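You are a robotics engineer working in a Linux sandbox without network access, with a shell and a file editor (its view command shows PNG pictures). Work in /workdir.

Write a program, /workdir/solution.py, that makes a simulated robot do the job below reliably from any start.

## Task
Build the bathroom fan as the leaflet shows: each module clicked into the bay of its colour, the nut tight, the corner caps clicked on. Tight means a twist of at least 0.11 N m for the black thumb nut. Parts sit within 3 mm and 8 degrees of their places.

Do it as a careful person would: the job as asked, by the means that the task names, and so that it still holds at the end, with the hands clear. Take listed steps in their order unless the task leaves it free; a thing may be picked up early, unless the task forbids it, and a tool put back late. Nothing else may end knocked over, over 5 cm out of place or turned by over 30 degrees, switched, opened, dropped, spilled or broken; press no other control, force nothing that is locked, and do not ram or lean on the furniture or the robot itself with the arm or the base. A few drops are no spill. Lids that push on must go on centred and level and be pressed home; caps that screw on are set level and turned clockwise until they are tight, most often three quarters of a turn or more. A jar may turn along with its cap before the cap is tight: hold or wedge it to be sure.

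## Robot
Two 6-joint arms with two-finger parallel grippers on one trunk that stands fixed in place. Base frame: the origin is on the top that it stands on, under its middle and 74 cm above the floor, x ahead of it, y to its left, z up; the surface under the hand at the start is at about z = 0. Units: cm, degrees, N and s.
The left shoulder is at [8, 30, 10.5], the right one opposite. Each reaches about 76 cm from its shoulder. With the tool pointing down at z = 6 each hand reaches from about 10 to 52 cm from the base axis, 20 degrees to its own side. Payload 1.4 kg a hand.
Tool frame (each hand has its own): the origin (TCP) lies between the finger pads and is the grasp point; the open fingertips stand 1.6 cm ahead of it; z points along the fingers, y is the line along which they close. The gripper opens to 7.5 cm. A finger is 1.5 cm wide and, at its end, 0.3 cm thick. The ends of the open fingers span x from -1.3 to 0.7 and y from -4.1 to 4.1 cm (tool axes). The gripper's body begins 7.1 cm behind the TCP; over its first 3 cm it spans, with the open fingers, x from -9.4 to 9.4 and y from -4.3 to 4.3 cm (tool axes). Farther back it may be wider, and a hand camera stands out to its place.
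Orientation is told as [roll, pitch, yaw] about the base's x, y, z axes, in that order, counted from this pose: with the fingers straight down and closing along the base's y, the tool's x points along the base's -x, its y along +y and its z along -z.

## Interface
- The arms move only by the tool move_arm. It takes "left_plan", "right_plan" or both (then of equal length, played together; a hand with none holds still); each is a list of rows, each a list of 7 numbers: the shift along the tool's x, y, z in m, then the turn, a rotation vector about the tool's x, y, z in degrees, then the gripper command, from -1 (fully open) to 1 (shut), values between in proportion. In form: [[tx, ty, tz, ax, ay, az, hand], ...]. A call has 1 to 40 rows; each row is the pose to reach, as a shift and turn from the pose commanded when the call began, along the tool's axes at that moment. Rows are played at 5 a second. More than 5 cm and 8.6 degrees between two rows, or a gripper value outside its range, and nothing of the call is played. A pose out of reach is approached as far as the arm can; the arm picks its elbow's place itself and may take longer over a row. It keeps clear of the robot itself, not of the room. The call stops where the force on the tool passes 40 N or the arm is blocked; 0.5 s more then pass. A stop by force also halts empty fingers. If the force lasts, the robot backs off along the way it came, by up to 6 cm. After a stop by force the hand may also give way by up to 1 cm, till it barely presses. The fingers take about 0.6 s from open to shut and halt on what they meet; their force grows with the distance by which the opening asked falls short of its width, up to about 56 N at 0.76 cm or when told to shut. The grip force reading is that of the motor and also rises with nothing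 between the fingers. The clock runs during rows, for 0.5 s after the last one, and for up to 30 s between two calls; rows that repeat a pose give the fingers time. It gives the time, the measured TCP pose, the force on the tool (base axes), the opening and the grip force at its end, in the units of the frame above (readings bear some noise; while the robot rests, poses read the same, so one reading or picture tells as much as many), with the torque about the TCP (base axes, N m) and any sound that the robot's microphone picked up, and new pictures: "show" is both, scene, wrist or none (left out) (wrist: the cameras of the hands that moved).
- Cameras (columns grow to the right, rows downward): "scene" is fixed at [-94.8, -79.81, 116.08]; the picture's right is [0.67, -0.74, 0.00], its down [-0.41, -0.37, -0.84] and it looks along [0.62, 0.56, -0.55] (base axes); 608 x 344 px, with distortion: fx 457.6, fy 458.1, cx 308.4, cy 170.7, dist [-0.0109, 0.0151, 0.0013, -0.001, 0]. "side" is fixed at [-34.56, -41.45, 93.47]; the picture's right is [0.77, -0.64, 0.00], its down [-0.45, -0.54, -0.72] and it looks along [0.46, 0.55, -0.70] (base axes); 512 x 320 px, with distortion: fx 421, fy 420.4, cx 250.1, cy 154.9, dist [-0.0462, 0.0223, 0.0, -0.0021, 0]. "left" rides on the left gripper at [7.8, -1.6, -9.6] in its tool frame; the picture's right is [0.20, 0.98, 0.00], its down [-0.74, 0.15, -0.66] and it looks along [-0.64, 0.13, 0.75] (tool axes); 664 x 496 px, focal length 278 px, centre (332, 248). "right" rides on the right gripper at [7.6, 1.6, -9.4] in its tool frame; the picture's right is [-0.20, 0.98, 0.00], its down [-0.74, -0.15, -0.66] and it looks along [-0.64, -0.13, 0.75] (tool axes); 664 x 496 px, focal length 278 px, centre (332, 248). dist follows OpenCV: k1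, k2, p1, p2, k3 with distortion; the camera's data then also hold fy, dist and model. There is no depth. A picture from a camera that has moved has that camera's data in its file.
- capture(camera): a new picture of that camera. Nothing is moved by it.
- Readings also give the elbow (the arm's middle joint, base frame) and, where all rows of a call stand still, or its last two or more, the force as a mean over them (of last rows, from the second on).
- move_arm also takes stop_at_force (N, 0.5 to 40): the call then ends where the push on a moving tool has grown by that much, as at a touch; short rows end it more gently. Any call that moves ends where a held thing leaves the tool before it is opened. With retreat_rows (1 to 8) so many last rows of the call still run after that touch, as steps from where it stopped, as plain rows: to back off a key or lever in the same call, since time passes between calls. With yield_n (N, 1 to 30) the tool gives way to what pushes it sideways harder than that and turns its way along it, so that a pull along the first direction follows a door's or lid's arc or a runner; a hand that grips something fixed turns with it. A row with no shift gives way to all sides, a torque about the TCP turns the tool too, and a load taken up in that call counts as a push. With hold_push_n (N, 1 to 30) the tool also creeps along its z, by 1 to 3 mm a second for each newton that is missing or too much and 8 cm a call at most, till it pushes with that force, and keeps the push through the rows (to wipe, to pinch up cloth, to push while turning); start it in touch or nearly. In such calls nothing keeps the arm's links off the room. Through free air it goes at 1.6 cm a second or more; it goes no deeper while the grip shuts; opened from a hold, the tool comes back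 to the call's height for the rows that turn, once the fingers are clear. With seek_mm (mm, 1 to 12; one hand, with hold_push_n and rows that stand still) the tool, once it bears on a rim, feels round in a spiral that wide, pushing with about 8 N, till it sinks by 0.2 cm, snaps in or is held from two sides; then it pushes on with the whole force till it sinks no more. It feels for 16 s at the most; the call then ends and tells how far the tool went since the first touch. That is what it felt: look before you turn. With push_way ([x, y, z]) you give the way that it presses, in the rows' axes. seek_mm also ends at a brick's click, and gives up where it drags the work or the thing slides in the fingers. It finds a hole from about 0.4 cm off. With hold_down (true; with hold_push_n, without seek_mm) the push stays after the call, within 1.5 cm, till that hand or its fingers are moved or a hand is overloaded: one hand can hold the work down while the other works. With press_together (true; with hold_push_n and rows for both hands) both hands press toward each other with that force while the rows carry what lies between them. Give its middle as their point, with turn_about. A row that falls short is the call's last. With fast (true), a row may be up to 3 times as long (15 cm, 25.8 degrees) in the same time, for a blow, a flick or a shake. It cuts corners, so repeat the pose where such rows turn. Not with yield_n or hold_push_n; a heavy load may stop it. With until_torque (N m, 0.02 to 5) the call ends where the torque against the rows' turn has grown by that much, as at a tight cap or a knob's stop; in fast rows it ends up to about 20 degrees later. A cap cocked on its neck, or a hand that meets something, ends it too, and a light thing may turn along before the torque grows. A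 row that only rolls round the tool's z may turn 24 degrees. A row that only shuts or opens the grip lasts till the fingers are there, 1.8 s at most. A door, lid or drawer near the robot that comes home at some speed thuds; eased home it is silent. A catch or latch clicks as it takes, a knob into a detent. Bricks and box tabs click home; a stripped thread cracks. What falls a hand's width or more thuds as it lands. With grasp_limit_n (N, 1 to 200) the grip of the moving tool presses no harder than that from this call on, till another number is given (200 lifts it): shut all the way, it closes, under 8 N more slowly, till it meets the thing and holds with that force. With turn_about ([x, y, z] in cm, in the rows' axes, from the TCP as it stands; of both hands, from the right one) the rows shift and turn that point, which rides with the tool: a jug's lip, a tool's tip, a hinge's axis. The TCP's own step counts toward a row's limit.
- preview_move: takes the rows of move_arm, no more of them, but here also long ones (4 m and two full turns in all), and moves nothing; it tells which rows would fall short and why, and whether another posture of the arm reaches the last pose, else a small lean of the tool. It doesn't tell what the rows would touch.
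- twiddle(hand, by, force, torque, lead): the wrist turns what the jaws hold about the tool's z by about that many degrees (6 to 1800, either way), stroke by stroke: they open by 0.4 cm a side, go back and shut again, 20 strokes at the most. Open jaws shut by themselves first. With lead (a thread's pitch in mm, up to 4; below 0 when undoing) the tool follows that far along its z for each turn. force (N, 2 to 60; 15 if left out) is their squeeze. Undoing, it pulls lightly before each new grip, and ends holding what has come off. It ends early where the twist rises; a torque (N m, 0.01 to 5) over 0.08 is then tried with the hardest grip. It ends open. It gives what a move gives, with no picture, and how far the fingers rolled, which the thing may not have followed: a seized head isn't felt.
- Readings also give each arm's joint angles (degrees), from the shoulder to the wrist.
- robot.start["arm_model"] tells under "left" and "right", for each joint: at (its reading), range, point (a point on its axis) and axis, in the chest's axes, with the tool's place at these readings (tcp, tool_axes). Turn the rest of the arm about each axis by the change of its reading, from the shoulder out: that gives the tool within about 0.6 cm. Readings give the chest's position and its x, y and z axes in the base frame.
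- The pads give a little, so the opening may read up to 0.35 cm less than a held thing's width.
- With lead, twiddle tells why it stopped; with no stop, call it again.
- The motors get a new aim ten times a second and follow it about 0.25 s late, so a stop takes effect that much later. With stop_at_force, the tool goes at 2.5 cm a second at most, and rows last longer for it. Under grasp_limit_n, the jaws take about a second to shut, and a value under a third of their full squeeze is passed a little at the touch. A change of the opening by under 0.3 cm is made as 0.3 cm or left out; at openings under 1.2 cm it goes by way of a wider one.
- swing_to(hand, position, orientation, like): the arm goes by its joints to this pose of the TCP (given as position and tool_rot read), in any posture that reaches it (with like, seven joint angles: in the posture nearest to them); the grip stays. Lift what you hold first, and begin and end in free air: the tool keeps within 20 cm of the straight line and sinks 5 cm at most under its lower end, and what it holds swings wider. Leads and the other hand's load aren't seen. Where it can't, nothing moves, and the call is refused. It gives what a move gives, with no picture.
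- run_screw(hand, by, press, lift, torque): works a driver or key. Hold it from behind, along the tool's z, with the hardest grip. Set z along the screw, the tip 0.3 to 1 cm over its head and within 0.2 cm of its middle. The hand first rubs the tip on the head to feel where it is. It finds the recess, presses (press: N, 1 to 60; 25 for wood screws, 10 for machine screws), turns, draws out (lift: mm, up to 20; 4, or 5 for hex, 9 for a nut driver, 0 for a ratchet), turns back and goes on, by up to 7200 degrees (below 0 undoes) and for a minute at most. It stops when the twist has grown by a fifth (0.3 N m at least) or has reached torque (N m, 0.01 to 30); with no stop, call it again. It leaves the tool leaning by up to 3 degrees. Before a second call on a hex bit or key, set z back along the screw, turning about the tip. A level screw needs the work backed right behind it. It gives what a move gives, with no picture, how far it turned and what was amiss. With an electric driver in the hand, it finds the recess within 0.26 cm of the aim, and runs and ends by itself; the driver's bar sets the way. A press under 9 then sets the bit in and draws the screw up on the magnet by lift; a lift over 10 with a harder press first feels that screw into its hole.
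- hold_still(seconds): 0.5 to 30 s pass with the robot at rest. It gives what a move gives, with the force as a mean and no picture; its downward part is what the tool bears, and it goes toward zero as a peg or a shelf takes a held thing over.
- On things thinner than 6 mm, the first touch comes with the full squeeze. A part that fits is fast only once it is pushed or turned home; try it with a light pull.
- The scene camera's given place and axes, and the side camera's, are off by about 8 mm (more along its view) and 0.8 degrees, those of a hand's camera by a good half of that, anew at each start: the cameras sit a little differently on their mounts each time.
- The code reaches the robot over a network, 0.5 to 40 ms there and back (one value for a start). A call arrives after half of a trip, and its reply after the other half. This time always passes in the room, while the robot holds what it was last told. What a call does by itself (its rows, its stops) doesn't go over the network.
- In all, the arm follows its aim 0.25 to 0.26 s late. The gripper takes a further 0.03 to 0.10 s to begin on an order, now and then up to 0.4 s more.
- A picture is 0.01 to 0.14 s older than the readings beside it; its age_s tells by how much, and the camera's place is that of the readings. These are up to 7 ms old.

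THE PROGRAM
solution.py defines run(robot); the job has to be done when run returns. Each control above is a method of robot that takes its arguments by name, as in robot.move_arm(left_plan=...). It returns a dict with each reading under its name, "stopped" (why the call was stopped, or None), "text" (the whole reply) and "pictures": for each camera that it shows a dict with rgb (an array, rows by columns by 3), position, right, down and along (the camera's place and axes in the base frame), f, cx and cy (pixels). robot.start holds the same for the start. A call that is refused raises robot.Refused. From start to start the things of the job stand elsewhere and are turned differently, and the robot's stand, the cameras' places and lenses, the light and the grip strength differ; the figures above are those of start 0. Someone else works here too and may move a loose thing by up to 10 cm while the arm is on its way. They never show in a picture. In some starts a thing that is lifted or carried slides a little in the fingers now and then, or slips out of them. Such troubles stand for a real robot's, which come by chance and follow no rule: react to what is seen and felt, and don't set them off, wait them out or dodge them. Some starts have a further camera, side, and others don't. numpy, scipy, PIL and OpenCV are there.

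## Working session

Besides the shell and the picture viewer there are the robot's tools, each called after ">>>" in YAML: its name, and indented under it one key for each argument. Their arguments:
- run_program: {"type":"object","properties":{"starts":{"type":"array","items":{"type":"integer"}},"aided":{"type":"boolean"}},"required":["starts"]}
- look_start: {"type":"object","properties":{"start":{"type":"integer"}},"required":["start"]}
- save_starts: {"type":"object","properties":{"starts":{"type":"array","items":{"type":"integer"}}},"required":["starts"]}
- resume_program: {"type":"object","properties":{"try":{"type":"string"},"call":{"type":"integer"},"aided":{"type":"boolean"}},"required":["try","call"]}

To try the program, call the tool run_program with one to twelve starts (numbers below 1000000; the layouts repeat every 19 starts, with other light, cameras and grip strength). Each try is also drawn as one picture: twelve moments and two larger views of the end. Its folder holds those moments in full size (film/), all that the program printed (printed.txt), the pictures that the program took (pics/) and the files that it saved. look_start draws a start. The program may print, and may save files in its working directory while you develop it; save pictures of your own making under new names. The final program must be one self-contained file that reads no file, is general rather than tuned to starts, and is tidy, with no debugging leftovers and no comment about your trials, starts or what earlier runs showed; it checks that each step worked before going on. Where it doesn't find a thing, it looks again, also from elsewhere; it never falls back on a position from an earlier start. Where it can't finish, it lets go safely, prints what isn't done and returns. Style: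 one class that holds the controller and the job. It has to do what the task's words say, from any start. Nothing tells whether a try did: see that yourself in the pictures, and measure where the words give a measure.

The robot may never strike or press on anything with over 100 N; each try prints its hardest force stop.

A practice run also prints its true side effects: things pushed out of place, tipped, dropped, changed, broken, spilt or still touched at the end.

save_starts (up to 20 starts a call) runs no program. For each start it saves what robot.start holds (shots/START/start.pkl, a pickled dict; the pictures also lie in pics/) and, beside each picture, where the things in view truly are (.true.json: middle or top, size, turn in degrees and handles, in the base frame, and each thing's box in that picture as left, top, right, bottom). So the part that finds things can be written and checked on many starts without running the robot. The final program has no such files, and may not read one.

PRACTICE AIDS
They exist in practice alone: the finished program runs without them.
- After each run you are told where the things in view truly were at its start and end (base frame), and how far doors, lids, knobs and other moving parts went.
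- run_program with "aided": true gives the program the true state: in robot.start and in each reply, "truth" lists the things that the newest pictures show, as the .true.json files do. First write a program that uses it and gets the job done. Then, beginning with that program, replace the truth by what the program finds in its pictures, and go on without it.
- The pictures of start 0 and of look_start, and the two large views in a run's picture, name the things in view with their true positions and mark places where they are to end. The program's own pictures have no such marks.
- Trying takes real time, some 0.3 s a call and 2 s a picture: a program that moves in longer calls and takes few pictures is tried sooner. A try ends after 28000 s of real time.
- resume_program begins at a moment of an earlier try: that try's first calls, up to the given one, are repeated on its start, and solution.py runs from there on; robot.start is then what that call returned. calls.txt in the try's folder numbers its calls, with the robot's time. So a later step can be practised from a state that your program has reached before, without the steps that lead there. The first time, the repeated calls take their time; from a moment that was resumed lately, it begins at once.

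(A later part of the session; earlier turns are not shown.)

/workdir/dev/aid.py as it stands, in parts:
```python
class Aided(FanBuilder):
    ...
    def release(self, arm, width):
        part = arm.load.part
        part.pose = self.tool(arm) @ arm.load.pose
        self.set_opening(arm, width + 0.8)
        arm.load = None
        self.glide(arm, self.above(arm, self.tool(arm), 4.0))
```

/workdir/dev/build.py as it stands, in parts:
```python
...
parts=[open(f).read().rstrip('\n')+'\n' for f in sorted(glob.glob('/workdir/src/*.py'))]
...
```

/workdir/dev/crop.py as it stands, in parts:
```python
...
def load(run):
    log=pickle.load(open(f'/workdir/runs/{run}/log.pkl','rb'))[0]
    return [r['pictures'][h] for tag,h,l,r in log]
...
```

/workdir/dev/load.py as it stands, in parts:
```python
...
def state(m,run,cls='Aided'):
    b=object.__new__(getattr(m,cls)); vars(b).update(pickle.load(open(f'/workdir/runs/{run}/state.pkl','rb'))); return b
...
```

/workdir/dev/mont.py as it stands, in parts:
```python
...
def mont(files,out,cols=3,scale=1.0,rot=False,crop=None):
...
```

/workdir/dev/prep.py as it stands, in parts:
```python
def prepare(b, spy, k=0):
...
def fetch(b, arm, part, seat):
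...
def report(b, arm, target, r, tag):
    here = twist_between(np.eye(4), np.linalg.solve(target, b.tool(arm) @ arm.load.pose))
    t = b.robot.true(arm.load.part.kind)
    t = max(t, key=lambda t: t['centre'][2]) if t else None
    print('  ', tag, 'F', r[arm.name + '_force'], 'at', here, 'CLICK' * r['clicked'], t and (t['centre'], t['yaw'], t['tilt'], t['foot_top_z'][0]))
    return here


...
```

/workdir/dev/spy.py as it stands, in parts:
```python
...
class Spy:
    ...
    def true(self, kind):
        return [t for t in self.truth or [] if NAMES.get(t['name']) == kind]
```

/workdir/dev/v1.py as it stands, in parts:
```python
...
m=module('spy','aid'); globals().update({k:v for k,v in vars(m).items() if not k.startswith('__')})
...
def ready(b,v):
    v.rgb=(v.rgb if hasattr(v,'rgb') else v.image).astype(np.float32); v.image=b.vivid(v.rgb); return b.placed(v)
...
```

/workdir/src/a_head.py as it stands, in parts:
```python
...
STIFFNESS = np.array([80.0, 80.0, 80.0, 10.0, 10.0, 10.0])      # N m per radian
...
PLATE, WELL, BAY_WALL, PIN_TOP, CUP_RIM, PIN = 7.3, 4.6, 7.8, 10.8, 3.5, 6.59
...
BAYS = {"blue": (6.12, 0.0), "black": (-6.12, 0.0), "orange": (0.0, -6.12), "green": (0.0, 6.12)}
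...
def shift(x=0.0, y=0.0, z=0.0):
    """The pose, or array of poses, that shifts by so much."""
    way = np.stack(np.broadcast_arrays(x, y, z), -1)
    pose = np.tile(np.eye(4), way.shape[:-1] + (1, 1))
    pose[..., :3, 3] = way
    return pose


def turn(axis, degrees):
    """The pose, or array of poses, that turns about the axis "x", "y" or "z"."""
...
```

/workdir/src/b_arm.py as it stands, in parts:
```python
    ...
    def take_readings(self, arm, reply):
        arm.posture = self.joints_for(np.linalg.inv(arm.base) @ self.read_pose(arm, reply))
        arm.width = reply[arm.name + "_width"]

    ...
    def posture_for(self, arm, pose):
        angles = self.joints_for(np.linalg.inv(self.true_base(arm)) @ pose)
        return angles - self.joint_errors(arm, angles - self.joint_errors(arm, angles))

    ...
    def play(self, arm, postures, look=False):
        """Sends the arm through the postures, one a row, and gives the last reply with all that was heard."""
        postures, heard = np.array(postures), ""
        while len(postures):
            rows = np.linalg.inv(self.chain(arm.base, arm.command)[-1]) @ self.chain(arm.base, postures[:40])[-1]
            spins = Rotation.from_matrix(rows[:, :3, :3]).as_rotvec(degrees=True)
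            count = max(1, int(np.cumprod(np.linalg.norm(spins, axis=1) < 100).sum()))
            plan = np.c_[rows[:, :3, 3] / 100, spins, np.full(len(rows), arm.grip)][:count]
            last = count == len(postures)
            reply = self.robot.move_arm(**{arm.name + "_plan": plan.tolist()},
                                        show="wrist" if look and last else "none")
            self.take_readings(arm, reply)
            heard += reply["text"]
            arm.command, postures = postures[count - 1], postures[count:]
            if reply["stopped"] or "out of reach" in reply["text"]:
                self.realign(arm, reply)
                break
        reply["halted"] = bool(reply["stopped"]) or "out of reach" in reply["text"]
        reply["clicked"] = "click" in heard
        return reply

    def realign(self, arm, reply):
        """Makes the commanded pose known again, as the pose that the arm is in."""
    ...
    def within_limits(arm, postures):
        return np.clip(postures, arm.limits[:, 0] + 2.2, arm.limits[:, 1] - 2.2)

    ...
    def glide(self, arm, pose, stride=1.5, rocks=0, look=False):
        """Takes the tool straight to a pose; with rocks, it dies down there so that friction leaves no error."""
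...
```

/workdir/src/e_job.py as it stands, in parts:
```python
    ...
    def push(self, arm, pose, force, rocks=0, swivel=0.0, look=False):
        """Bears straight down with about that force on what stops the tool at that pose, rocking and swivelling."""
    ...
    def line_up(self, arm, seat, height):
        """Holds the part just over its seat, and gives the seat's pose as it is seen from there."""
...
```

```bash
cd /workdir && for f in dev/spy.py dev/aid.py dev/main.py dev/prep.py dev/ex8.py dev/load.py dev/build.py dev/go.sh dev/v1.py; do echo "#### $f"; cat $f; done
```

```text
#### dev/spy.py
import pickle, time, traceback
np.set_printoptions(precision=2, suppress=True, linewidth=220)
NAMES = {'fan motor': 'motor', 'grey impeller': 'impeller', 'fan grille': 'grille', 'green timer module': 'green',
         'orange terminal block': 'orange', 'black capacitor': 'black', 'blue damp sensor': 'blue',
         'black thumb nut': 'nut', 'grey corner cap': 'cap', 'fan housing': 'housing'}


class Spy:
    def __init__(self, robot):
        self.robot, self.start, self.Refused, self.n = robot, robot.start, robot.Refused, 0
        self.log = [('start', {}, self.strip(robot.start))]
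        self.truth, self.clock = robot.start.get('truth'), 0

    @staticmethod
    def strip(reply):
        out = dict(reply)
        out['pictures'] = {k: {a: b for a, b in p.items() if a != 'rgb'} for k, p in (reply.get('pictures') or {}).items()}
        return out

    def __getattr__(self, name):
        def call(**kw):
            self.n += 1
            try:
                reply = getattr(self.robot, name)(**kw)
            except self.Refused as e:
                self.log.append((name, kw, str(e)))
                print('  #%d REFUSED %s %s' % (self.n, name, str(e)[:200]))
                raise
            self.log.append((name, kw, self.strip(reply)))
            self.clock = reply.get('clock', self.clock)
            if reply.get('truth'):
                self.truth = reply['truth']
            extra = [l for l in reply['text'].splitlines() if not l.startswith(('clock', 'left_', 'right_', 'chest', 'picture', 'head pan', 'left joints allow', 'right joints allow'))]
            if name not in ('capture', 'preview_move') and any(l.strip() for l in extra) and self.chatty(extra):
                print('  #%d %s: %s' % (self.n, name, ' | '.join(extra)[:400]))
            return reply
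        return call

    def chatty(self, extra):
        return True

    def save(self):
        pickle.dump(self.log, open('log.pkl', 'wb'))

    def true(self, kind):
        return [t for t in self.truth or [] if NAMES.get(t['name']) == kind]
#### dev/aid.py
class Aided(FanBuilder):
    def unexplored_distance(self, centres):
        d = self.block_distance(self.big, centres)
        return d, d

    def from_truth(self, truth):
        self.big = []
        for t in truth:
            kind = NAMES.get(t['name'])
            pose = shift(*t['centre'][:2]) @ turn('z', t['yaw'])
            if kind == 'housing':
                self.estimate[:3] = *t['centre'][:2], t['yaw']
                self.housing.pose = pose
                self.covariance[:3, :3] = np.eye(3) * 0.1
            elif kind:
                next(p for p in self.parts if p.kind == kind and p.pose is None).pose = pose
            else:
                self.big.append((*t['centre'][:2], t['yaw'], t['size'][0] / 2, t['size'][1] / 2, 0, t['size'][2]))
        self.big = np.array(self.big)

    def all_truth(self):
        return self.robot.start['truth']

    def view_of(self, arm, reply):
        view = super().view_of(arm, reply)
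        view.n = self.robot.n
        view.truth = reply.get('truth')
        self.kept = getattr(self, 'kept', []) + [Record(**{**vars(view), 'image': None, 'rgb': view.rgb.astype(np.uint8), 'load': view.load and Record(**vars(view.load)), 'tag': getattr(self, 'tag', None)})]
        return view

    def measure_fingers(self, view):
        fit = super().measure_fingers(view)
        print('#%d fingers q %.2f' % (view.n, fit.quality), view.arm.fingers[-1][0] if view.arm.fingers else None)
        self.draw(fit, 'fing', camera=view.arm.mount)
        return fit

    def match(self, view, thing, expected, doubt):
        t0 = time.process_time()
        fit = super().match(view, thing, expected, doubt)
        if fit:
            tw = twist_between(expected, fit.pose)
            print('#%d %s q%.2f n%d off %s %s' % (view.n, thing.kind, fit.quality, fit.count, ' '.join('%.2f' % x for x in tw[:3]), ' '.join('%.1f' % x for x in tw[3:])))
            self.draw(fit, thing.kind)
        else:
            print('#%d %s not in view' % (view.n, thing.kind))
        return fit

    def draw(self, fit, tag, camera=None):
        view = fit.view if camera is None else Record(**{**vars(fit.view), 'camera': camera})
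        px = self.pixels(view, carried(fit.pose, fit.edges[:, :3]))
        lo = np.maximum(px.min(0) - 25, 0).astype(int); hi = np.minimum(px.max(0) + 25, view.image.shape[1::-1]).astype(int)
        k = max(1, min(6, int(600 / (hi - lo).max())))
        im = cv2.resize(view.rgb[lo[1]:hi[1], lo[0]:hi[0], ::-1].astype(np.uint8), None, fx=k, fy=k, interpolation=cv2.INTER_CUBIC)
        for p in (px - lo + 0.5) * k - 0.5:
            cv2.circle(im, tuple(np.round(p * 8).astype(int)), 8, (0, 0, 255), -1, cv2.LINE_AA, 3)
        cv2.imwrite('f%03d_%s.jpg' % (view.n, tag), im[::-1, ::-1], [cv2.IMWRITE_JPEG_QUALITY, 90])

    def dump(self, name='state.pkl'):
        d = {k: v for k, v in vars(self).items() if k != 'robot'}
        pickle.dump(d, open(name, 'wb'))

    def note(self, *a):
        print('#%d' % self.robot.n, *a)

    def tell(self, kind, tag=''):
        for t in self.robot.true(kind):
            print('   TRUE', tag, kind, t['centre'], 'yaw', t['yaw'], 'tilt', t['tilt'], 'z', t['foot_top_z'])

    def release(self, arm, width):
        part = arm.load.part
        part.pose = self.tool(arm) @ arm.load.pose
        self.set_opening(arm, width + 0.8)
        arm.load = None
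        self.glide(arm, self.above(arm, self.tool(arm), 4.0))
#### dev/main.py
def run(robot):
    import contextlib, sys
    spy = Spy(robot)
    with open('dev.txt', 'w') as f, contextlib.redirect_stdout(f):
        try:
            b = Aided(spy)
            main(b, spy)
        except Exception:
            traceback.print_exc(file=sys.stdout)
    spy.save()
    b.dump()
    print(''.join(open('dev.txt').readlines()[-1:])[-200:])
#### dev/prep.py
def prepare(b, spy, k=0):
    b.from_truth(b.all_truth())
    arm = b.arms[k]
    for a in b.arms:
        b.realign(a, spy.start)
    b.tuck(b.other(arm))
    true_h = b.housing.pose
    b.learn_arm(arm, 7)
    b.to_est = b.housing.pose @ np.linalg.inv(true_h)
    for p in b.parts:
        p.pose = None if p.pose is None else b.to_est @ p.pose
    return arm


def fetch(b, arm, part, seat):
    shape = KINDS[part.kind]
    ways = b.carries(arm, part, b.housing.pose @ seat, min(shape.folds, 12))
    print('=====', part.kind, len(ways), 'ways', 'cost %.1f' % ways[0].cost, 'tilt %.0f' % (180 - slant(ways[0].grasp)))
    way = next(w for w in ways[:5] if b.pick(part, w))
    print('held', arm.width, 'vs plan', twist_between(np.linalg.inv(way.grasp), arm.load.pose))
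    seat = upright(np.linalg.solve(b.housing.pose, way.goal))
    hover = b.above(arm, b.housing.pose @ seat @ np.linalg.inv(arm.load.pose), shape.entry - shape.seat + 3)
    assert b.travel(arm, b.posture_for(arm, hover))
    return way, seat


def report(b, arm, target, r, tag):
    here = twist_between(np.eye(4), np.linalg.solve(target, b.tool(arm) @ arm.load.pose))
    t = b.robot.true(arm.load.part.kind)
    t = max(t, key=lambda t: t['centre'][2]) if t else None
    print('  ', tag, 'F', r[arm.name + '_force'], 'at', here, 'CLICK' * r['clicked'], t and (t['centre'], t['yaw'], t['tilt'], t['foot_top_z'][0]))
    return here


def put(b, arm, part, seat, forces=(6, 9, 12, 16, 22, 30), offsets=((0, 0, 0),)):
    shape = KINDS[part.kind]
    way, seat = fetch(b, arm, part, seat)
    rise = shape.entry - shape.seat
    for offset in offsets:
        off = shift(*offset[:2]) @ turn('z', offset[2])
        target = b.line_up(arm, seat @ off, rise + 0.35)
        pose = lambda z: target @ shift(z=z) @ np.linalg.inv(arm.load.pose)
        target0 = target @ np.linalg.inv(off)
        here = report(b, arm, target0, b.push(arm, pose(max(0, rise - 0.5)), 1, rocks=6, look=True), 'touch %s' % (offset,))
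        if here[2] > rise - 0.25:
            here = report(b, arm, target0, b.push(arm, pose(rise - 0.3), 4, rocks=16, swivel=5, look=True), 'wiggle')
        if offset is not offsets[-1]:
            b.glide(arm, pose(rise + 0.6))
    for force in (2,) + tuple(forces):
        r = b.push(arm, pose(0), force, rocks=6, look=True)
        report(b, arm, target, r, 'force %d' % force)
        if r['clicked']:
            break
    b.push(arm, b.tool(arm), 0)
    b.release(arm, way.width)
    part.fitted, part.seat = True, seat
#### dev/ex8.py
def main(b, spy):
    b.quiet = True
    arm = prepare(b, spy)
    for part in b.parts[:2]:
        put(b, arm, part, shift(z=KINDS[part.kind].seat), forces=(10,))
    for part in b.parts[3:7]:
        put(b, arm, part, shift(*BAYS[part.kind], PLATE), offsets=[(0.3, 0, 0), (0, -0.2, 0), (0.12, 0.12, 0), (0, 0, 4), (0, 0, 0)] if part.kind in ('blue', 'green') else [(0, 0, 0)])
    put(b, arm, b.parts[7], shift(z=7.3))
    for part, xy in zip(b.parts[8:], PIN * CORNERS):
        put(b, arm, part, shift(*xy, 9.6))
#### dev/load.py
import sys,pickle,glob,numpy as np,importlib.util,types
sys.path.insert(0,'/workdir/dev')
def module(*dev):
    text='\n'.join(open(f).read() for f in sorted(glob.glob('/workdir/src/*.py')))
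    for f in dev: text+='\n\n'+open(f'/workdir/dev/{f}.py').read()
    open('/tmp/sol_mod.py','w').write(text)
    spec=importlib.util.spec_from_file_location('sol_mod','/tmp/sol_mod.py'); m=importlib.util.module_from_spec(spec); sys.modules['sol_mod']=m; spec.loader.exec_module(m); return m
def state(m,run,cls='Aided'):
    b=object.__new__(getattr(m,cls)); vars(b).update(pickle.load(open(f'/workdir/runs/{run}/state.pkl','rb'))); return b
def log(run): return pickle.load(open(f'/workdir/runs/{run}/log.pkl','rb'))
#### dev/build.py
#!/usr/bin/env python3
"""build.py [dev file ...]: joins src/*.py (and the dev files) into solution.py"""
import sys,glob
parts=[open(f).read().rstrip('\n')+'\n' for f in sorted(glob.glob('/workdir/src/*.py'))]
text='\n'.join(parts)
for f in sys.argv[1:]: text+='\n\n'+open(f'/workdir/dev/{f}.py').read()
open('/workdir/solution.py','w').write(text)
compile(text,'solution.py','exec')
print(len(text.splitlines()),'lines')
#### dev/go.sh
#!/bin/bash
cd /workdir; python3 dev/build.py spy aid main "$@"
#### dev/v1.py
from load import *
m=module('spy','aid'); globals().update({k:v for k,v in vars(m).items() if not k.startswith('__')})
from mont import mont
def crop(b,v,pose,kind,size=300,gamma=0.7,pts=None,pad=6):
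    c=np.vstack([block_corners(k) for k in BLOCKS[kind]])
    px=b.pixels(v,carried(pose,c)); mid=(px.min(0)+px.max(0))/2; h=(px.max(0)-px.min(0)).max()/2+pad; k=size/2/h
    M=np.array([[-k,0,size/2+k*mid[0]],[0,-k,size/2+k*mid[1]]])
    im=cv2.warpAffine((255*(v.rgb[...,::-1]/255.)**gamma).astype(np.uint8),M,(size,size),flags=cv2.INTER_CUBIC)
    if pts is not None:
        for p in b.pixels(v,carried(pose,pts))@M[:,:2].T+M[:,2]: cv2.circle(im,tuple(np.round(p*8).astype(int)),6,(0,0,255),-1,cv2.LINE_AA,3)
    return im
def ready(b,v):
    v.rgb=(v.rgb if hasattr(v,'rgb') else v.image).astype(np.float32); v.image=b.vivid(v.rgb); return b.placed(v)
def views(run,kinds):
    b=state(m,run)
    for v in b.kept:
        if v.tag is not None and v.tag.kind in kinds:
            yield b,ready(b,v)
if __name__=='__main__':
    ims=[]
    for run in ('013_start0','013_start2'):
        ims+=[crop(b,v,v.tag.pose,v.tag.kind) for b,v in views(run,sys.argv[2:])][::int(sys.argv[1])]
    mont(ims,'/workdir/viz/m.png',4)
```

```bash
cd /workdir && cat runs/015_start0/dev.txt | grep -v "housing q" | sed -n 1,400p | cut -c1-200 | awk '/=====/{p=($2=="blue"||$2=="black"||$2=="orange"||$2=="green")} p' | head -230; ls runs/015_start0 | head -20; ls viz
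```

```text
===== blue 25 ways cost 1.3 tilt 0
#61 blue q0.98 n46 off -0.10 -0.28 0.31 -0.3 -0.1 -0.2
#64 blue q0.81 n38 off 0.12 0.11 0.11 -0.0 0.0 1.1
#65 blue q0.79 n37 off 0.02 0.04 0.08 -0.0 0.0 0.9
#66 blue q0.79 n37 off 0.00 -0.00 0.10 -0.1 -0.0 -1.3
#68 blue q1.00 n24 off -0.08 0.03 -0.12 -0.1 -0.1 1.0
held 1.71 vs plan [ 0.02  0.05 -0.29  0.64 -0.08  0.27]
#71 blue q1.00 n24 off -0.04 -0.01 0.01 -0.1 -0.0 -0.1
#71 miss [0.   0.05 2.06] [ 0.25 -0.07  0.28]
#72 blue q0.92 n23 off -0.02 -0.00 0.02 -0.0 0.1 0.0
#72 miss [-0.05  0.    0.94] [0.24 0.03 0.2 ]
   touch (0.3, 0, 0) F [0.2, 1.0, 3.1] at [ 0.36  0.12  0.33  0.43 -0.38 -0.11]  ([26.5, 18.5, 8.8], -90.0, 1, 7.9)
   wiggle F [0.6, -0.3, 5.4] at [ 0.38  0.12  0.31  0.3  -0.52 -0.71]  ([26.5, 18.5, 8.8], -90.0, 1, 7.9)
#76 blue q0.92 n23 off -0.01 0.00 0.01 -0.0 0.1 -0.0
#76 miss [-0.06  0.02  1.97] [-0.12  0.05  0.35]
#77 blue q0.92 n23 off -0.01 -0.00 0.00 0.0 0.1 0.0
#77 miss [ 0.02 -0.01  0.87] [-0.2   0.2  -0.09]
   touch (0, -0.2, 0) F [-0.5, 1.0, 3.6] at [ 0.   -0.15  0.33  0.6  -0.39 -0.03]  ([26.2, 18.8, 8.8], -89.0, 1, 7.9)
   wiggle F [-0.1, 0.6, 4.6] at [-0.01 -0.18  0.31  0.27 -0.43 -0.62]  ([26.2, 18.8, 8.8], -90.0, 1, 7.9)
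#81 blue q0.84 n21 off -0.00 -0.00 0.00 -0.0 0.1 -0.0
#81 miss [-0.06  0.02  1.95] [-0.16 -0.18  0.07]
#82 blue q0.96 n24 off -0.01 0.00 0.01 0.0 0.2 0.1
#82 miss [-0.05  0.06  0.88] [-0.1   0.12  0.28]
#83 blue q1.00 n25 off -0.01 -0.00 0.01 0.0 0.2 0.1
#83 miss [ 0.04 -0.07  0.86] [-0.21 -0.01 -0.06]
#84 blue q0.96 n24 off -0.01 0.00 0.00 0.0 0.2 0.1
#84 miss [-0.03  0.    0.88] [-0.17  0.05  0.26]
   touch (0.12, 0.12, 0) F [-0.9, 0.9, 2.8] at [ 0.13  0.22  0.33  0.51 -0.14 -0.17]  ([26.6, 18.8, 8.7], -90.0, 2, 7.8)
   wiggle F [1.1, -0.9, 5.4] at [ 0.07  0.24  0.34  0.29  0.13 -0.66]  ([26.6, 18.8, 8.7], -90.0, 2, 7.8)
#88 blue q0.92 n23 off -0.01 0.01 0.00 0.0 0.1 0.0
#88 miss [0.02 0.09 1.99] [ 0.03 -0.07  0.09]
#89 blue q1.00 n25 off -0.01 -0.00 0.00 0.0 0.1 0.1
#89 miss [-0.11  0.    0.85] [-0.22  0.17  0.02]
#90 blue q0.96 n24 off -0.01 -0.00 0.00 0.0 0.1 0.1
#90 miss [ 0.03 -0.04  0.83] [-0.07 -0.06  0.18]
   touch (0, 0, 4) F [0.7, 0.3, 4.0] at [ 0.16  0.13  0.36  0.45 -0.63  4.14]  ([26.5, 18.8, 8.8], -86.0, 2, 7.9)
   wiggle F [0.1, 0.6, 2.4] at [ 0.02  0.12  0.23  0.2  -0.07  3.56]  ([26.5, 18.9, 8.7], -86.0, 2, 7.8)
#94 blue q0.96 n24 off 0.00 0.00 -0.00 0.1 0.1 0.1
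#94 miss [-0.04  0.12  1.97] [-0.01  0.19  0.28]
#95 blue q0.92 n23 off -0.01 -0.00 0.00 0.0 0.2 0.1
#95 miss [ 0.05 -0.03  0.88] [-0.1  -0.03  0.16]
   touch (0, 0, 0) F [0.1, 0.6, 1.6] at [ 0.11  0.05  0.19  0.49 -0.43 -0.18]  ([26.5, 18.8, 8.6], -90.0, 3, 7.7)
   force 2 F [2.0, -0.3, 4.2] at [ 0.1   0.05  0.19  0.19 -0.33 -0.06]  ([26.5, 18.8, 8.6], -90.0, 3, 7.7)
   force 6 F [-1.1, 0.1, 6.2] at [ 0.07  0.07  0.14  0.29 -0.34 -0.17]  ([26.5, 18.8, 8.6], -90.0, 3, 7.7)
   force 9 F [-0.1, 0.3, 10.4] at [ 0.1   0.07  0.1   0.09 -0.24 -0.16]  ([26.5, 18.8, 8.6], -90.0, 2, 7.7)
   force 12 F [0.5, 0.9, 11.5] at [ 0.06  0.09  0.08  0.19 -0.24 -0.16]  ([26.5, 18.8, 8.6], -90.0, 2, 7.7)
   force 16 F [-0.2, 1.0, 16.2] at [ 0.06  0.07  0.03 -0.01 -0.14 -0.15]  ([26.5, 18.8, 8.6], -90.0, 2, 7.7)
   force 22 F [-0.4, 0.9, 18.9] at [ 0.1   0.04 -0.01  0.09 -0.13 -0.15]  ([26.5, 18.8, 8.6], -90.0, 2, 7.7)
   force 30 F [0.3, 0.6, 25.2] at [ 0.05  0.   -0.26 -0.11 -0.04 -0.14]  ([26.5, 18.8, 8.6], -90.0, 3, 7.7)
===== black 21 ways cost 1.3 tilt 0
#108 black q1.00 n51 off -0.08 -0.26 -0.18 0.1 -0.0 0.4
#111 black q0.78 n40 off 0.16 -0.02 -0.27 0.1 0.1 -0.3
#112 black q0.78 n40 off -0.03 -0.02 -0.26 0.1 0.0 0.2
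#114 black q0.89 n25 off 0.04 0.04 -0.04 0.1 0.2 0.8
held 1.71 vs plan [ 0.03  0.06  0.09 -0.07  0.48 -0.95]
#117 black q0.57 n16 off 0.00 0.01 -0.02 0.1 0.1 0.3
#117 miss [0.05 0.02 1.94] [-0.02 -0.11  0.97]
#118 black q0.61 n17 off 0.00 0.00 -0.01 0.0 0.0 0.1
#118 miss [0.03 0.03 0.82] [-0.15  0.05  0.24]
   touch (0, 0, 0) F [-0.3, 0.1, -0.3] at [-0.05  0.18 -0.06  0.15 -0.2  -0.26]  ([26.5, 31.1, 8.4], -91.0, 1, 7.5)
   force 2 F [1.5, -0.4, -1.0] at [-0.04  0.2  -0.07  0.15 -0.09 -0.26]  ([26.5, 31.1, 8.4], -91.0, 1, 7.5)
   force 6 F [0.2, -0.1, 4.4] at [-0.07  0.21 -0.14  0.34 -0.1  -0.16]  ([26.5, 31.1, 8.4], -91.0, 1, 7.5)
   force 9 F [-0.1, 0.6, 6.3] at [-0.05  0.22 -0.17  0.25 -0.19  0.04]  ([26.5, 31.1, 8.4], -91.0, 1, 7.5)
   force 12 F [-0.3, -0.6, 9.8] at [-0.02  0.2  -0.19  0.44  0.01 -0.26]  ([26.5, 31.1, 8.4], -91.0, 1, 7.5)
   force 16 F [1.4, 0.4, 14.4] at [-0.02  0.2  -0.22  0.44 -0.09 -0.16]  ([26.5, 31.1, 8.4], -91.0, 1, 7.5)
  #125 move_arm: heard: snap
   force 22 F [1.0, 0.7, 18.3] at [-0.08  0.2  -0.37  0.25 -0.09 -0.06]  ([26.5, 31.1, 8.3], -91.0, 1, 7.4)
   force 30 F [0.3, 0.6, 24.2] at [-0.02  0.21 -0.41  0.35  0.13 -0.15]  ([26.5, 31.1, 8.3], -91.0, 0, 7.4)
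===== orange 29 ways cost 1.2 tilt 0
#131 orange q1.00 n53 off -0.04 -0.22 -0.02 -0.1 0.1 -0.3
#134 orange q0.87 n46 off 0.09 0.05 -0.09 -0.1 0.0 0.7
#135 orange q0.91 n48 off -0.02 -0.04 -0.07 -0.1 0.0 -0.5
#137 orange q1.00 n35 off 0.03 0.00 -0.05 -0.4 0.1 1.0
held 3.11 vs plan [-0.03  0.03  0.06  0.27 -0.25 -0.43]
#140 orange q0.97 n34 off 0.00 -0.01 0.02 0.0 0.0 -0.4
#140 miss [-0.05 -0.14  2.  ] [-0.24  0.07 -0.38]
#141 orange q0.97 n34 off -0.02 -0.01 0.02 -0.0 0.1 -0.2
#141 miss [-0.05 -0.12  0.75] [ 0.71 -0.21 -0.51]
#142 orange q0.54 n19 off -0.03 -0.01 0.01 -0.0 -0.1 -0.1
#142 orange q1.00 n44 off -0.33 -0.13 0.36 0.0 0.4 -0.2
#142 miss [-0.21  0.22  0.94] [-0.1  -0.01  0.13]
#143 orange q0.93 n41 off -0.01 0.00 0.01 0.2 0.2 0.1
#143 miss [0.09 0.24 1.  ] [ 0.9  -0.32 -0.11]
#144 orange q0.68 n30 off 0.03 0.01 -0.02 0.1 0.1 0.0
#144 miss [-0.02 -0.05  0.84] [0.26 0.05 0.03]
   touch (0, 0, 0) F [0.1, -0.5, 9.2] at [-0.02 -0.12  0.71 -1.03  0.21  0.09]  ([20.5, 25.1, 8.7], 90.0, 3, 7.8)
   wiggle F [-0.4, 1.5, 7.7] at [-0.07 -0.11  0.71 -0.73  0.45 -0.31]  ([20.5, 25.1, 8.7], 90.0, 2, 7.8)
   force 2 F [-0.5, -0.4, 9.5] at [-0.03 -0.12  0.7  -0.94  0.21  0.09]  ([20.5, 25.1, 8.7], 90.0, 2, 7.8)
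   force 6 F [-1.1, -0.1, 12.6] at [-0.03 -0.12  0.68 -1.04  0.2   0.18]  ([20.5, 25.1, 8.7], 90.0, 3, 7.8)
   force 9 F [-0.3, -0.3, 16.1] at [-0.   -0.11  0.66 -1.03  0.42  0.18]  ([20.5, 25.1, 8.7], 90.0, 3, 7.8)
   force 12 F [-1.7, -0.2, 15.2] at [-0.   -0.12  0.65 -1.14  0.08  0.28]  ([20.5, 25.1, 8.7], 90.0, 3, 7.8)
   force 16 F [-0.6, -1.1, 21.4] at [ 0.03 -0.12  0.6  -1.14 -0.12  0.29]  ([20.5, 25.1, 8.7], 90.0, 3, 7.8)
   force 22 F [-1.6, -3.0, 25.9] at [ 0.07 -0.1   0.47 -0.73 -0.2   0.2 ]  ([20.5, 25.1, 8.7], 90.0, 3, 7.8)
   force 30 F [-0.4, 0.5, 30.2] at [ 0.09  0.07  0.29 -0.44 -0.2   0.31]  ([20.6, 25.1, 8.7], 90.0, 3, 7.8)
===== green 35 ways cost 0.9 tilt 0
#158 green q0.97 n59 off -0.04 -0.33 0.06 0.0 0.1 -0.6
#161 green q0.89 n54 off 0.07 0.08 0.05 -0.1 -0.1 0.9
#162 green q0.79 n48 off 0.04 0.03 0.04 -0.1 -0.1 0.3
#164 green q1.00 n31 off 0.07 -0.00 -0.03 0.0 -0.1 1.0
held 1.68 vs plan [-0.09  0.07 -0.07 -0.16 -0.19 -1.15]
#167 green q0.88 n28 off 0.01 0.04 0.01 -0.6 -0.1 0.4
#167 miss [-0.08 -0.19  1.91] [-0.13 -0.32  0.52]
#168 green q1.00 n32 off 0.02 0.01 0.01 -0.2 -0.3 0.2
#168 miss [0.01 0.13 0.88] [ 0.34 -0.37  0.31]
#169 green q1.00 n32 off 0.00 -0.00 -0.00 -0.1 -0.1 0.1
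#169 miss [-0.07 -0.09  0.83] [-0.08 -0.01  0.35]
#170 green q1.00 n32 off 0.00 -0.00 -0.00 -0.1 -0.1 0.1
#170 miss [-0.06 -0.03  0.77] [ 0.05 -0.03  0.18]
#171 green q1.00 n32 off 0.01 -0.01 -0.01 -0.1 -0.1 0.0
#171 miss [ 0.18 -0.01  0.79] [ 0.04 -0.33 -0.3 ]
#172 green q1.00 n32 off 0.00 -0.00 -0.00 -0.1 -0.1 0.0
#172 miss [-0.02  0.    0.95] [0.26 0.04 0.02]
   touch (0.3, 0, 0) F [-0.4, -0.6, 3.7] at [ 0.4   0.12  0.27  0.65 -0.36  0.04]  ([32.6, 24.7, 8.8], -92.0, 0, 7.9)
   wiggle F [-2.1, 1.2, 2.4] at [ 0.46  0.02  0.28 -0.26 -0.28 -0.55]  ([32.6, 24.7, 8.8], -92.0, 1, 7.9)
#176 green q0.84 n27 off -0.00 -0.00 -0.00 -0.2 -0.0 -0.0
#176 miss [ 0.02 -0.03  1.86] [-0.19 -0.02  0.11]
#177 green q0.84 n27 off 0.00 0.02 0.01 0.0 0.0 -0.1
#177 miss [-0.04 -0.06  0.87] [-0.12 -0.09 -0.06]
#178 green q0.94 n30 off -0.00 0.00 0.00 0.1 -0.0 0.0
#178 miss [0.02 0.09 0.93] [0.22 0.17 0.11]
#179 green q0.91 n29 off 0.00 0.00 0.01 0.0 -0.0 0.0
#179 miss [-0.    0.07  0.8 ] [-0.06 -0.06 -0.24]
#180 green q0.84 n27 off 0.00 0.01 0.00 0.1 -0.0 -0.0
#180 miss [ 0.02 -0.15  0.81] [-0.16  0.05  0.07]
#181 green q0.81 n26 off -0.01 0.00 0.00 0.1 0.0 0.0
#181 miss [ 0.02 -0.    0.91] [0.06 0.25 0.14]
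   touch (0, -0.2, 0) F [-1.3, 0.4, 1.6] at [ 0.01 -0.07  0.3   0.53 -0.08 -0.05]  ([32.4, 24.9, 8.7], -92.0, 0, 7.9)
   wiggle F [-0.2, -0.4, 2.7] at [ 0.07 -0.3   0.27 -0.29 -0.31 -0.72]  ([32.3, 25.0, 8.7], -92.0, 1, 7.9)
#185 green q0.88 n28 off 0.01 -0.01 -0.00 0.0 -0.1 0.0
#185 miss [-0.11  0.01  1.97] [0.01 0.27 0.41]
#186 green q1.00 n32 off 0.00 -0.00 -0.01 -0.1 -0.1 0.0
#186 miss [ 0.06 -0.04  0.86] [ 0.1  -0.16 -0.1 ]
#187 green q0.97 n31 off 0.00 0.00 0.00 -0.0 -0.0 0.0
#187 miss [-0.01  0.01  0.81] [0.07 0.11 0.09]
   touch (0.12, 0.12, 0) F [-1.0, -0.1, 0.6] at [ 0.11  0.1   0.01 -0.13  0.01 -0.  ]  ([32.7, 25.0, 8.4], -91.0, 1, 7.5)
#190 green q1.00 n32 off 0.00 -0.00 0.01 -0.1 -0.1 -0.0
#190 miss [-0.01  0.03  1.99] [0.02 0.15 0.22]
#191 green q0.84 n27 off -0.00 0.00 -0.00 -0.1 -0.0 -0.0
#191 miss [-0.08 -0.08  0.87] [0.07 0.08 0.02]
#192 green q0.97 n31 off -0.00 0.00 0.01 0.1 -0.0 -0.0
#192 miss [ 0.03 -0.02  0.85] [-0.01  0.12 -0.02]
   touch (0, 0, 4) F [-2.1, 0.6, 1.0] at [ 0.04  0.14  0.25  0.27 -0.31  3.6 ]  ([32.6, 24.9, 8.7], -88.0, 1, 7.8)
   wiggle F [0.7, 0.0, 2.2] at [ 0.05  0.13 -0.02 -0.03  0.09  3.38]  ([32.6, 25.0, 8.4], -88.0, 1, 7.5)
#196 green q0.88 n28 off -0.00 -0.00 0.00 -0.0 0.0 -0.0
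#196 miss [ 0.01 -0.07  1.91] [-0.16  0.17 -0.32]
#197 green q1.00 n32 off 0.00 -0.00 -0.01 0.0 -0.0 0.0
#197 miss [0.07 0.08 0.86] [-0.01  0.01  0.  ]
#198 green q0.91 n29 off -0.00 0.00 -0.00 0.0 0.0 0.0
#198 miss [-0.03 -0.05  0.89] [0.05 0.12 0.02]
   touch (0, 0, 0) F [-1.8, 0.8, 2.0] at [ 0.14  0.02  0.31  0.34 -0.08 -0.17]  ([32.5, 24.9, 8.7], -91.0, 1, 7.9)
   wiggle F [0.6, -1.3, 4.3] at [ 0.08 -0.08  0.31 -0.17 -0.1  -0.46]  ([32.4, 25.0, 8.7], -92.0, 1, 7.9)
   force 2 F [-0.1, -0.7, 3.1] at [ 0.04 -0.09  0.31  0.04 -0.18  0.04]  ([32.4, 25.0, 8.7], -91.0, 1, 7.9)
   force 6 F [-1.4, 0.0, 6.0] at [ 0.12 -0.14  0.24 -0.16 -0.28 -0.05]  ([32.4, 25.0, 8.7], -91.0, 1, 7.9)
   force 9 F [0.3, -0.8, 9.9] at [ 0.13 -0.15  0.22 -0.17 -0.39 -0.15]  ([32.4, 25.0, 8.7], -91.0, 1, 7.9)
   force 12 F [-0.6, -0.1, 12.8] at [ 0.07 -0.16  0.17 -0.17 -0.39 -0.05]  ([32.4, 25.0, 8.7], -91.0, 1, 7.9)
   force 16 F [-1.0, -0.3, 15.2] at [ 0.13 -0.17  0.11 -0.17 -0.39 -0.15]  ([32.4, 25.0, 8.7], -91.0, 1, 7.9)
   force 22 F [0.1, 0.2, 21.0] at [ 0.25 -0.21  0.06 -0.37 -0.48 -0.24]  ([32.4, 25.0, 8.7], -91.0, 1, 7.9)
   force 30 F [0.6, 0.3, 25.8] at [ 0.19 -0.39 -0.36 -1.26 -0.37 -0.23]  ([32.4, 25.0, 8.7], -91.0, 1, 7.9)
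calls.txt
dev.txt
f006_fing.jpg
f006_housing.jpg
f009_fing.jpg
f009_housing.jpg
f012_fing.jpg
f012_housing.jpg
f014_housing.jpg
f017_housing.jpg
f019_housing.jpg
f021_housing.jpg
f024_motor.jpg
f027_motor.jpg
f029_motor.jpg
f032_housing.jpg
f032_motor.jpg
f033_housing.jpg
f033_motor.jpg
f042_impeller.jpg
m.png
m2.png
scenes_a.png
scenes_b.png
```

View /workdir/start0/pics/000_left.png

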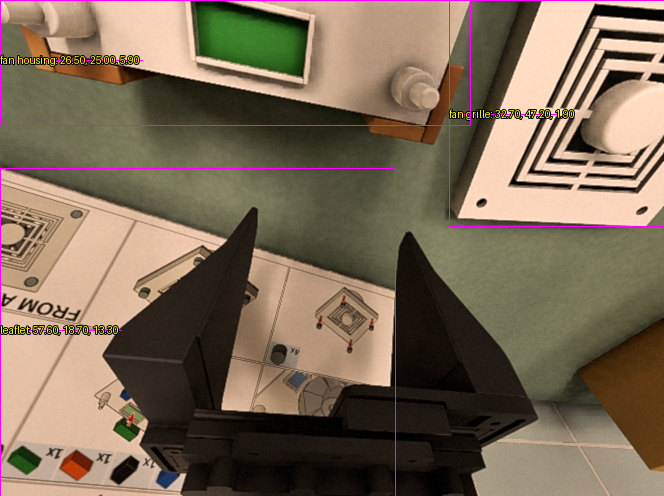

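```bash
cd /workdir && cat dev/mont.py && cat > /tmp/a.py <<'E'
import sys; sys.path.insert(0,'/workdir/dev')
from v1 import *
b=state(m,'015_start0')
ims=[]
for v in b.kept:
    if v.n in (95,96,118,119,144,145,198,199):
        ready(b,v)
        im=cv2.resize((255*(v.rgb[...,::-1]/255.)**0.8).astype(np.uint8)[60:330,170:500],None,fx=1.5,fy=1.5,interpolation=cv2.INTER_CUBIC)[::-1,::-1].copy()
        cv2.putText(im,str(v.n),(5,20),0,0.7,(0,0,255),2)
        ims.append(im)
print([v.n for v in b.kept])
mont(ims,'/workdir/viz/m.png',2)
E
python3 /tmp/a.py
```

```text
import sys,cv2,numpy as np
def mont(files,out,cols=3,scale=1.0,rot=False,crop=None):
    ims=[]
    for f in files:
        im=cv2.imread(f) if isinstance(f,str) else f
        if crop: im=im[crop[1]:crop[3],crop[0]:crop[2]]
        if rot: im=im[::-1,::-1]
        im=cv2.resize(im,None,fx=scale,fy=scale,interpolation=cv2.INTER_CUBIC if scale>1 else cv2.INTER_AREA).copy()
        if isinstance(f,str): cv2.putText(im,f.split('/')[-1][:-4],(3,14),0,0.5,(0,0,255),1)
        ims.append(im)
    H=max(i.shape[0] for i in ims);W=max(i.shape[1] for i in ims)
    ims=[cv2.copyMakeBorder(i,0,H-i.shape[0],0,W-i.shape[1],0) for i in ims]
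    while len(ims)%cols: ims.append(ims[0]*0)
    cv2.imwrite(out,np.vstack([np.hstack(ims[i:i+cols]) for i in range(0,len(ims),cols)]))
if __name__=='__main__':
    import argparse
    a=argparse.ArgumentParser(); a.add_argument('f',nargs='+'); a.add_argument('-o',default='/workdir/viz/m.png'); a.add_argument('-c',type=int,default=3); a.add_argument('-s',type=float,default=1); a.add_argument('-r',action='store_true'); a.add_argument('--crop',type=int,nargs=4)
    a=a.parse_args(); mont(a.f,a.o,a.c,a.s,a.r,a.crop)
[6, 9, 12, 14, 17, 19, 21, 24, 27, 29, 32, 33, 42, 45, 46, 47, 49, 52, 53, 61, 64, 65, 66, 68, 71, 72, 76, 77, 81, 82, 83, 84, 88, 89, 90, 94, 95, 108, 111, 112, 114, 117, 118, 131, 134, 135, 137, 140, 141, 142, 143, 144, 158, 161, 162, 164, 167, 168, 169, 170, 171, 172, 176, 177, 178, 179, 180, 181, 185, 186, 187, 190, 191, 192, 196, 197, 198, 213, 216, 217, 219, 222, 223, 224, 225, 226, 227, 240, 243, 244, 246, 249, 250, 251, 252, 253, 254, 267, 270, 271, 273, 276, 277, 291, 294, 295, 297, 300, 301, 314, 317, 319, 322, 323]
```

View /workdir/viz/m.png

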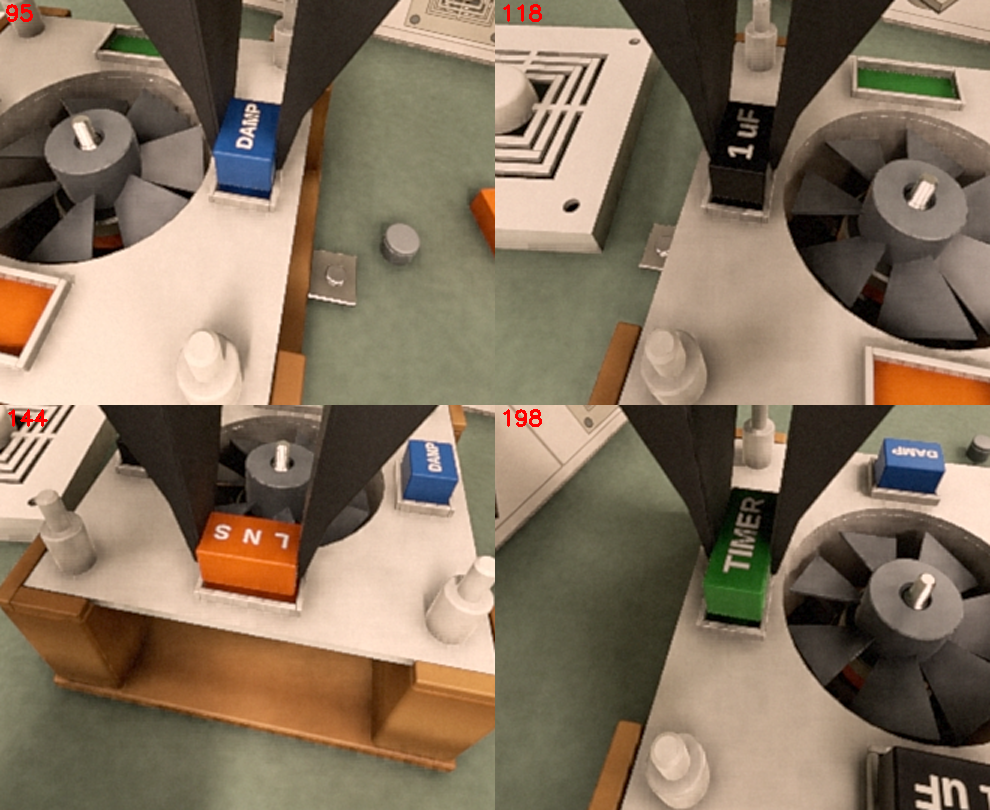

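```bash
cd /workdir && python3 - <<'E'
import json,pickle
d=pickle.load(open('runs/015_start0/log.pkl','rb'))
for t in d[0][2]['truth']: print({k:v for k,v in t.items() if k!='box'})
print(d[-1][2]['text'])
E
cat dev/last.sh
```

```text
{'name': 'fan motor', 'centre': [15.5, 42.9, 3.6], 'size': [4.9, 4.2, 7.2], 'yaw': 175.0, 'tilt': 0, 'foot_top_z': [0.0, 7.2]}
{'name': 'grey impeller', 'centre': [20.5, 63.3, 1.2], 'size': [8.3, 8.6, 2.4], 'yaw': 104.0, 'tilt': 0, 'foot_top_z': [0.0, 2.4]}
{'name': 'fan grille', 'centre': [32.7, 47.2, 1.9], 'size': [16.0, 16.0, 3.8], 'yaw': -83.0, 'tilt': 0, 'foot_top_z': [0.0, 3.8]}
{'name': 'green timer module', 'centre': [18.1, -9.2, 0.9], 'size': [4.2, 1.8, 1.7], 'yaw': -92.0, 'tilt': 0, 'foot_top_z': [0.0, 1.7]}
{'name': 'orange terminal block', 'centre': [30.6, 6.7, 0.9], 'size': [3.2, 1.8, 1.7], 'yaw': 16.0, 'tilt': 0, 'foot_top_z': [0.0, 1.7]}
{'name': 'black capacitor', 'centre': [11.6, 6.5, 0.9], 'size': [1.8, 2.9, 1.7], 'yaw': -110.0, 'tilt': 0, 'foot_top_z': [0.0, 1.7]}
{'name': 'blue damp sensor', 'centre': [29.2, -12.7, 0.9], 'size': [1.8, 2.4, 1.7], 'yaw': -71.0, 'tilt': 0, 'foot_top_z': [0.0, 1.7]}
{'name': 'black thumb nut', 'centre': [7.8, 16.1, 0.7], 'size': [2.2, 2.2, 1.4], 'yaw': 176.0, 'tilt': 0, 'foot_top_z': [0.0, 1.4]}
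{'name': 'grey corner cap', 'centre': [18.1, 6.4, 0.7], 'size': [1.6, 1.6, 1.4], 'yaw': -106.0, 'tilt': 0, 'foot_top_z': [0.0, 1.4]}
{'name': 'grey corner cap', 'centre': [26.0, 1.7, 0.7], 'size': [1.6, 1.6, 1.4], 'yaw': 71.0, 'tilt': 0, 'foot_top_z': [0.0, 1.4]}
{'name': 'grey corner cap', 'centre': [30.5, 2.7, 0.7], 'size': [1.6, 1.6, 1.4], 'yaw': -82.0, 'tilt': 0, 'foot_top_z': [0.0, 1.4]}
{'name': 'grey corner cap', 'centre': [28.5, 11.9, 0.7], 'size': [1.6, 1.6, 1.4], 'yaw': 161.0, 'tilt': 0, 'foot_top_z': [0.0, 1.4]}
{'name': 'fan carton', 'centre': [52.0, -27.0, 8.5], 'size': [17.0, 11.0, 17.0], 'yaw': -99.0, 'tilt': 0, 'foot_top_z': [0.0, 17.0]}
{'name': 'fan housing', 'centre': [26.5, 25.0, 5.9], 'size': [16.0, 16.0, 9.8], 'yaw': -90.0, 'tilt': 0, 'foot_top_z': [1.0, 10.8]}
{'name': 'leaflet', 'centre': [57.6, 18.7, 13.3], 'size': [42.0, 19.3, 26.5], 'yaw': -103.0, 'tilt': 0, 'foot_top_z': [0.0, 26.5]}
clock: 750.2
left_position: [33.37, 31.91, 15.53]
left_tool_rot: [-2.5, 2.8, 45.5]
left_force: [-1.1, -0.6, -1.6]
left_ft_torque: [0.02, -0.01, -0.04]
left_width: 2.44
left_grip_force: 0.1
left_joint angles: [-11.4, 9.1, 0.0, 88.5, 83.4, 86.3, 34.2]
left_elbow: [12.0, 31.22, 36.59]
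right_position: [28.5, -25.13, 31.05]
right_tool_rot: [0.3, -39.0, 11.8]
right_force: [-0.8, -0.1, 0.5]
right_ft_torque: [0.01, -0.01, 0.02]
right_width: 7.5
right_grip_force: 0.0
right_joint angles: [12.1, -20.2, 0.0, 81.0, 80.3, 89.9, 0.2]
right_elbow: [-0.99, -31.51, 35.29]
left joints allow a turn about the tool's z of: [160.0, -80.0]
chest position: [-0.0, -0.01, 10.52]
chest axes: [[1.0, 0.0, 0.0], [0.0, 1.0, 0.0], [0.0, 0.0, 1.0]]
#!/bin/bash
ls -d /workdir/runs/* | tail -1
```

```bash
cd /workdir && sed -i 's/reply\["clicked"\] = "click" in heard/reply["clicked"] = any(sound in heard for sound in ("snap", "click"))/' src/b_arm.py && cat > dev/ex10.py <<'E'
def spiral(b, arm, pose, force, radius, swivel, rows_n=38):
    posture = b.posture_for(arm, pose)
    point = (pose @ arm.load.pose)[:3, 3]
    jacobian = b.jacobian(arm, posture, point)
    goal = posture + arm.trim - np.degrees(np.degrees(jacobian[2]) / 100 * force / STIFFNESS)
    quiver, inverse = b.quiver(arm, posture, point), np.linalg.pinv(jacobian, rcond=1e-4)
    rows = []
    for k in range(rows_n):
        t = k / rows_n
        r = radius * min(1, 0.3 + 1.2 * t, 5 * (1 - t))
        a = 2 * np.pi * k / 11
        rows.append(goal + quiver * 0.6 * (-1) ** k * min(1, 5 * (1 - t)) + inverse @ [r * np.cos(a), r * np.sin(a), 0, 0, 0, swivel * min(1, 5 * (1 - t)) * np.sin(2 * np.pi * k / 6.3)])
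    return b.play(arm, b.within_limits(arm, np.array(rows + [goal])), True)


def main(b, spy):
    arm = prepare(b, spy)
    rng = np.random.default_rng(1)
    stats = {}
    for part in [b.parts[3], b.parts[6], b.parts[5]]:
        way, seat = fetch(b, arm, part, shift(*BAYS[part.kind], PLATE))
        for trial in range(5):
            offset = np.r_[rng.normal(0, 0.13, 2), rng.normal(0, 1.5)]
            for method in ('seek', 'spiral'):
                off = shift(*offset[:2]) @ turn('z', offset[2])
                target = b.line_up(arm, seat @ off, 0.85)
                pose = lambda z: target @ shift(z=z) @ np.linalg.inv(arm.load.pose)
                target0 = target @ np.linalg.inv(off)
                report(b, arm, target0, b.push(arm, pose(0), 1, rocks=6, look=True), 'touch %s' % (offset,))
                z0 = spy.true(part.kind)[0]['foot_top_z'][0]
                if z0 > 7.55:
                    if method == 'seek':
                        r = spy.move_arm(left_plan=[[0, 0, 0, 0, 0, 0, 1]] * 5, hold_push_n=8, seek_mm=4, show='wrist')
                        b.take_readings(arm, r); r['clicked'] = 'snap' in r['text']
                        report(b, arm, target0, r, 'seek')
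                        b.realign(arm, r)
                    else:
                        r = spiral(b, arm, pose(0), 2, 0.4, 3)
                        report(b, arm, target0, r, 'spiral')
                    stats.setdefault(method, []).append(spy.true(part.kind)[0]['foot_top_z'][0])
                b.glide(arm, pose(1.3))
        b.release(arm, way.width)
    print(stats)
E
dev/go.sh prep ex10
```

```text
1407 lines
```

>>> run_program:
  starts: [0]
  aided: true

```text
start 0: the program ran to its end; ended at 864 s after 260 calls; force stops 0; side effects: none; picture: runs/016_start0/film.png
truly, at the start (base frame, cm): fan motor middle [15.5, 42.9, 3.6], turned 175.0 degrees; grey impeller middle [20.5, 63.3, 1.2], turned 104.0 degrees; fan grille middle [32.7, 47.2, 1.9], turned -83.0 degrees; green timer module middle [18.1, -9.2, 0.9], turned -92.0 degrees; orange terminal block middle [30.6, 6.7, 0.9], turned 16.0 degrees; black capacitor middle [11.6, 6.5, 0.9], turned -110.0 degrees; blue damp sensor middle [29.2, -12.7, 0.9], turned -71.0 degrees; black thumb nut middle [7.8, 16.1, 0.7], turned 176.0 degrees; grey corner cap middle [18.1, 6.4, 0.7], turned -106.0 degrees; grey corner cap middle [26.0, 1.7, 0.7], turned 71.0 degrees; grey corner cap middle [30.5, 2.7, 0.7], turned -82.0 degrees; grey corner cap middle [28.5, 11.9, 0.7], turned 161.0 degrees; fan carton middle [52.0, -27.0, 8.5], turned -99.0 degrees; fan housing middle [26.5, 25.0, 5.9], turned -90.0 degrees; leaflet middle [57.6, 18.7, 13.3], turned -103.0 degrees
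truly, at the end (base frame, cm): fan motor middle [15.5, 42.9, 3.6], turned 175.0 degrees; grey impeller middle [20.5, 63.3, 1.2], turned 104.0 degrees; fan grille middle [32.7, 47.2, 1.9], turned -83.0 degrees; green timer module middle [32.9, 25.1, 8.8], turned -91.0 degrees; orange terminal block middle [20.6, 25.0, 8.4], turned 90.0 degrees; black capacitor middle [11.6, 6.5, 0.9], turned -110.0 degrees; blue damp sensor middle [26.8, 18.9, 8.7], turned -90.0 degrees; black thumb nut middle [7.8, 16.1, 0.7], turned 176.0 degrees; grey corner cap middle [18.1, 6.4, 0.7], turned -106.0 degrees; grey corner cap middle [26.0, 1.7, 0.7], turned 71.0 degrees; grey corner cap middle [30.5, 2.7, 0.7], turned -82.0 degrees; grey corner cap middle [28.5, 11.9, 0.7], turned 161.0 degrees; fan housing middle [26.8, 25.0, 6.2], turned -90.0 degrees; fan carton middle [52.0, -27.0, 8.5], turned -99.0 degrees; leaflet middle [57.6, 18.7, 13.3], turned -103.0 degrees
{'seek': [7.6, 7.9, 7.6, 7.6, 7.6, 7.9, 7.4, 7.6, 7.6, 7.4, 8.4, 8.4, 8.3, 7.9], 'spiral': [7.6, 7.6, 7.6, 7.6, 7.6, 7.5, 7.5, 7.9, 7.9, 8.4, 8.4, 8.4, 7.7]}
```

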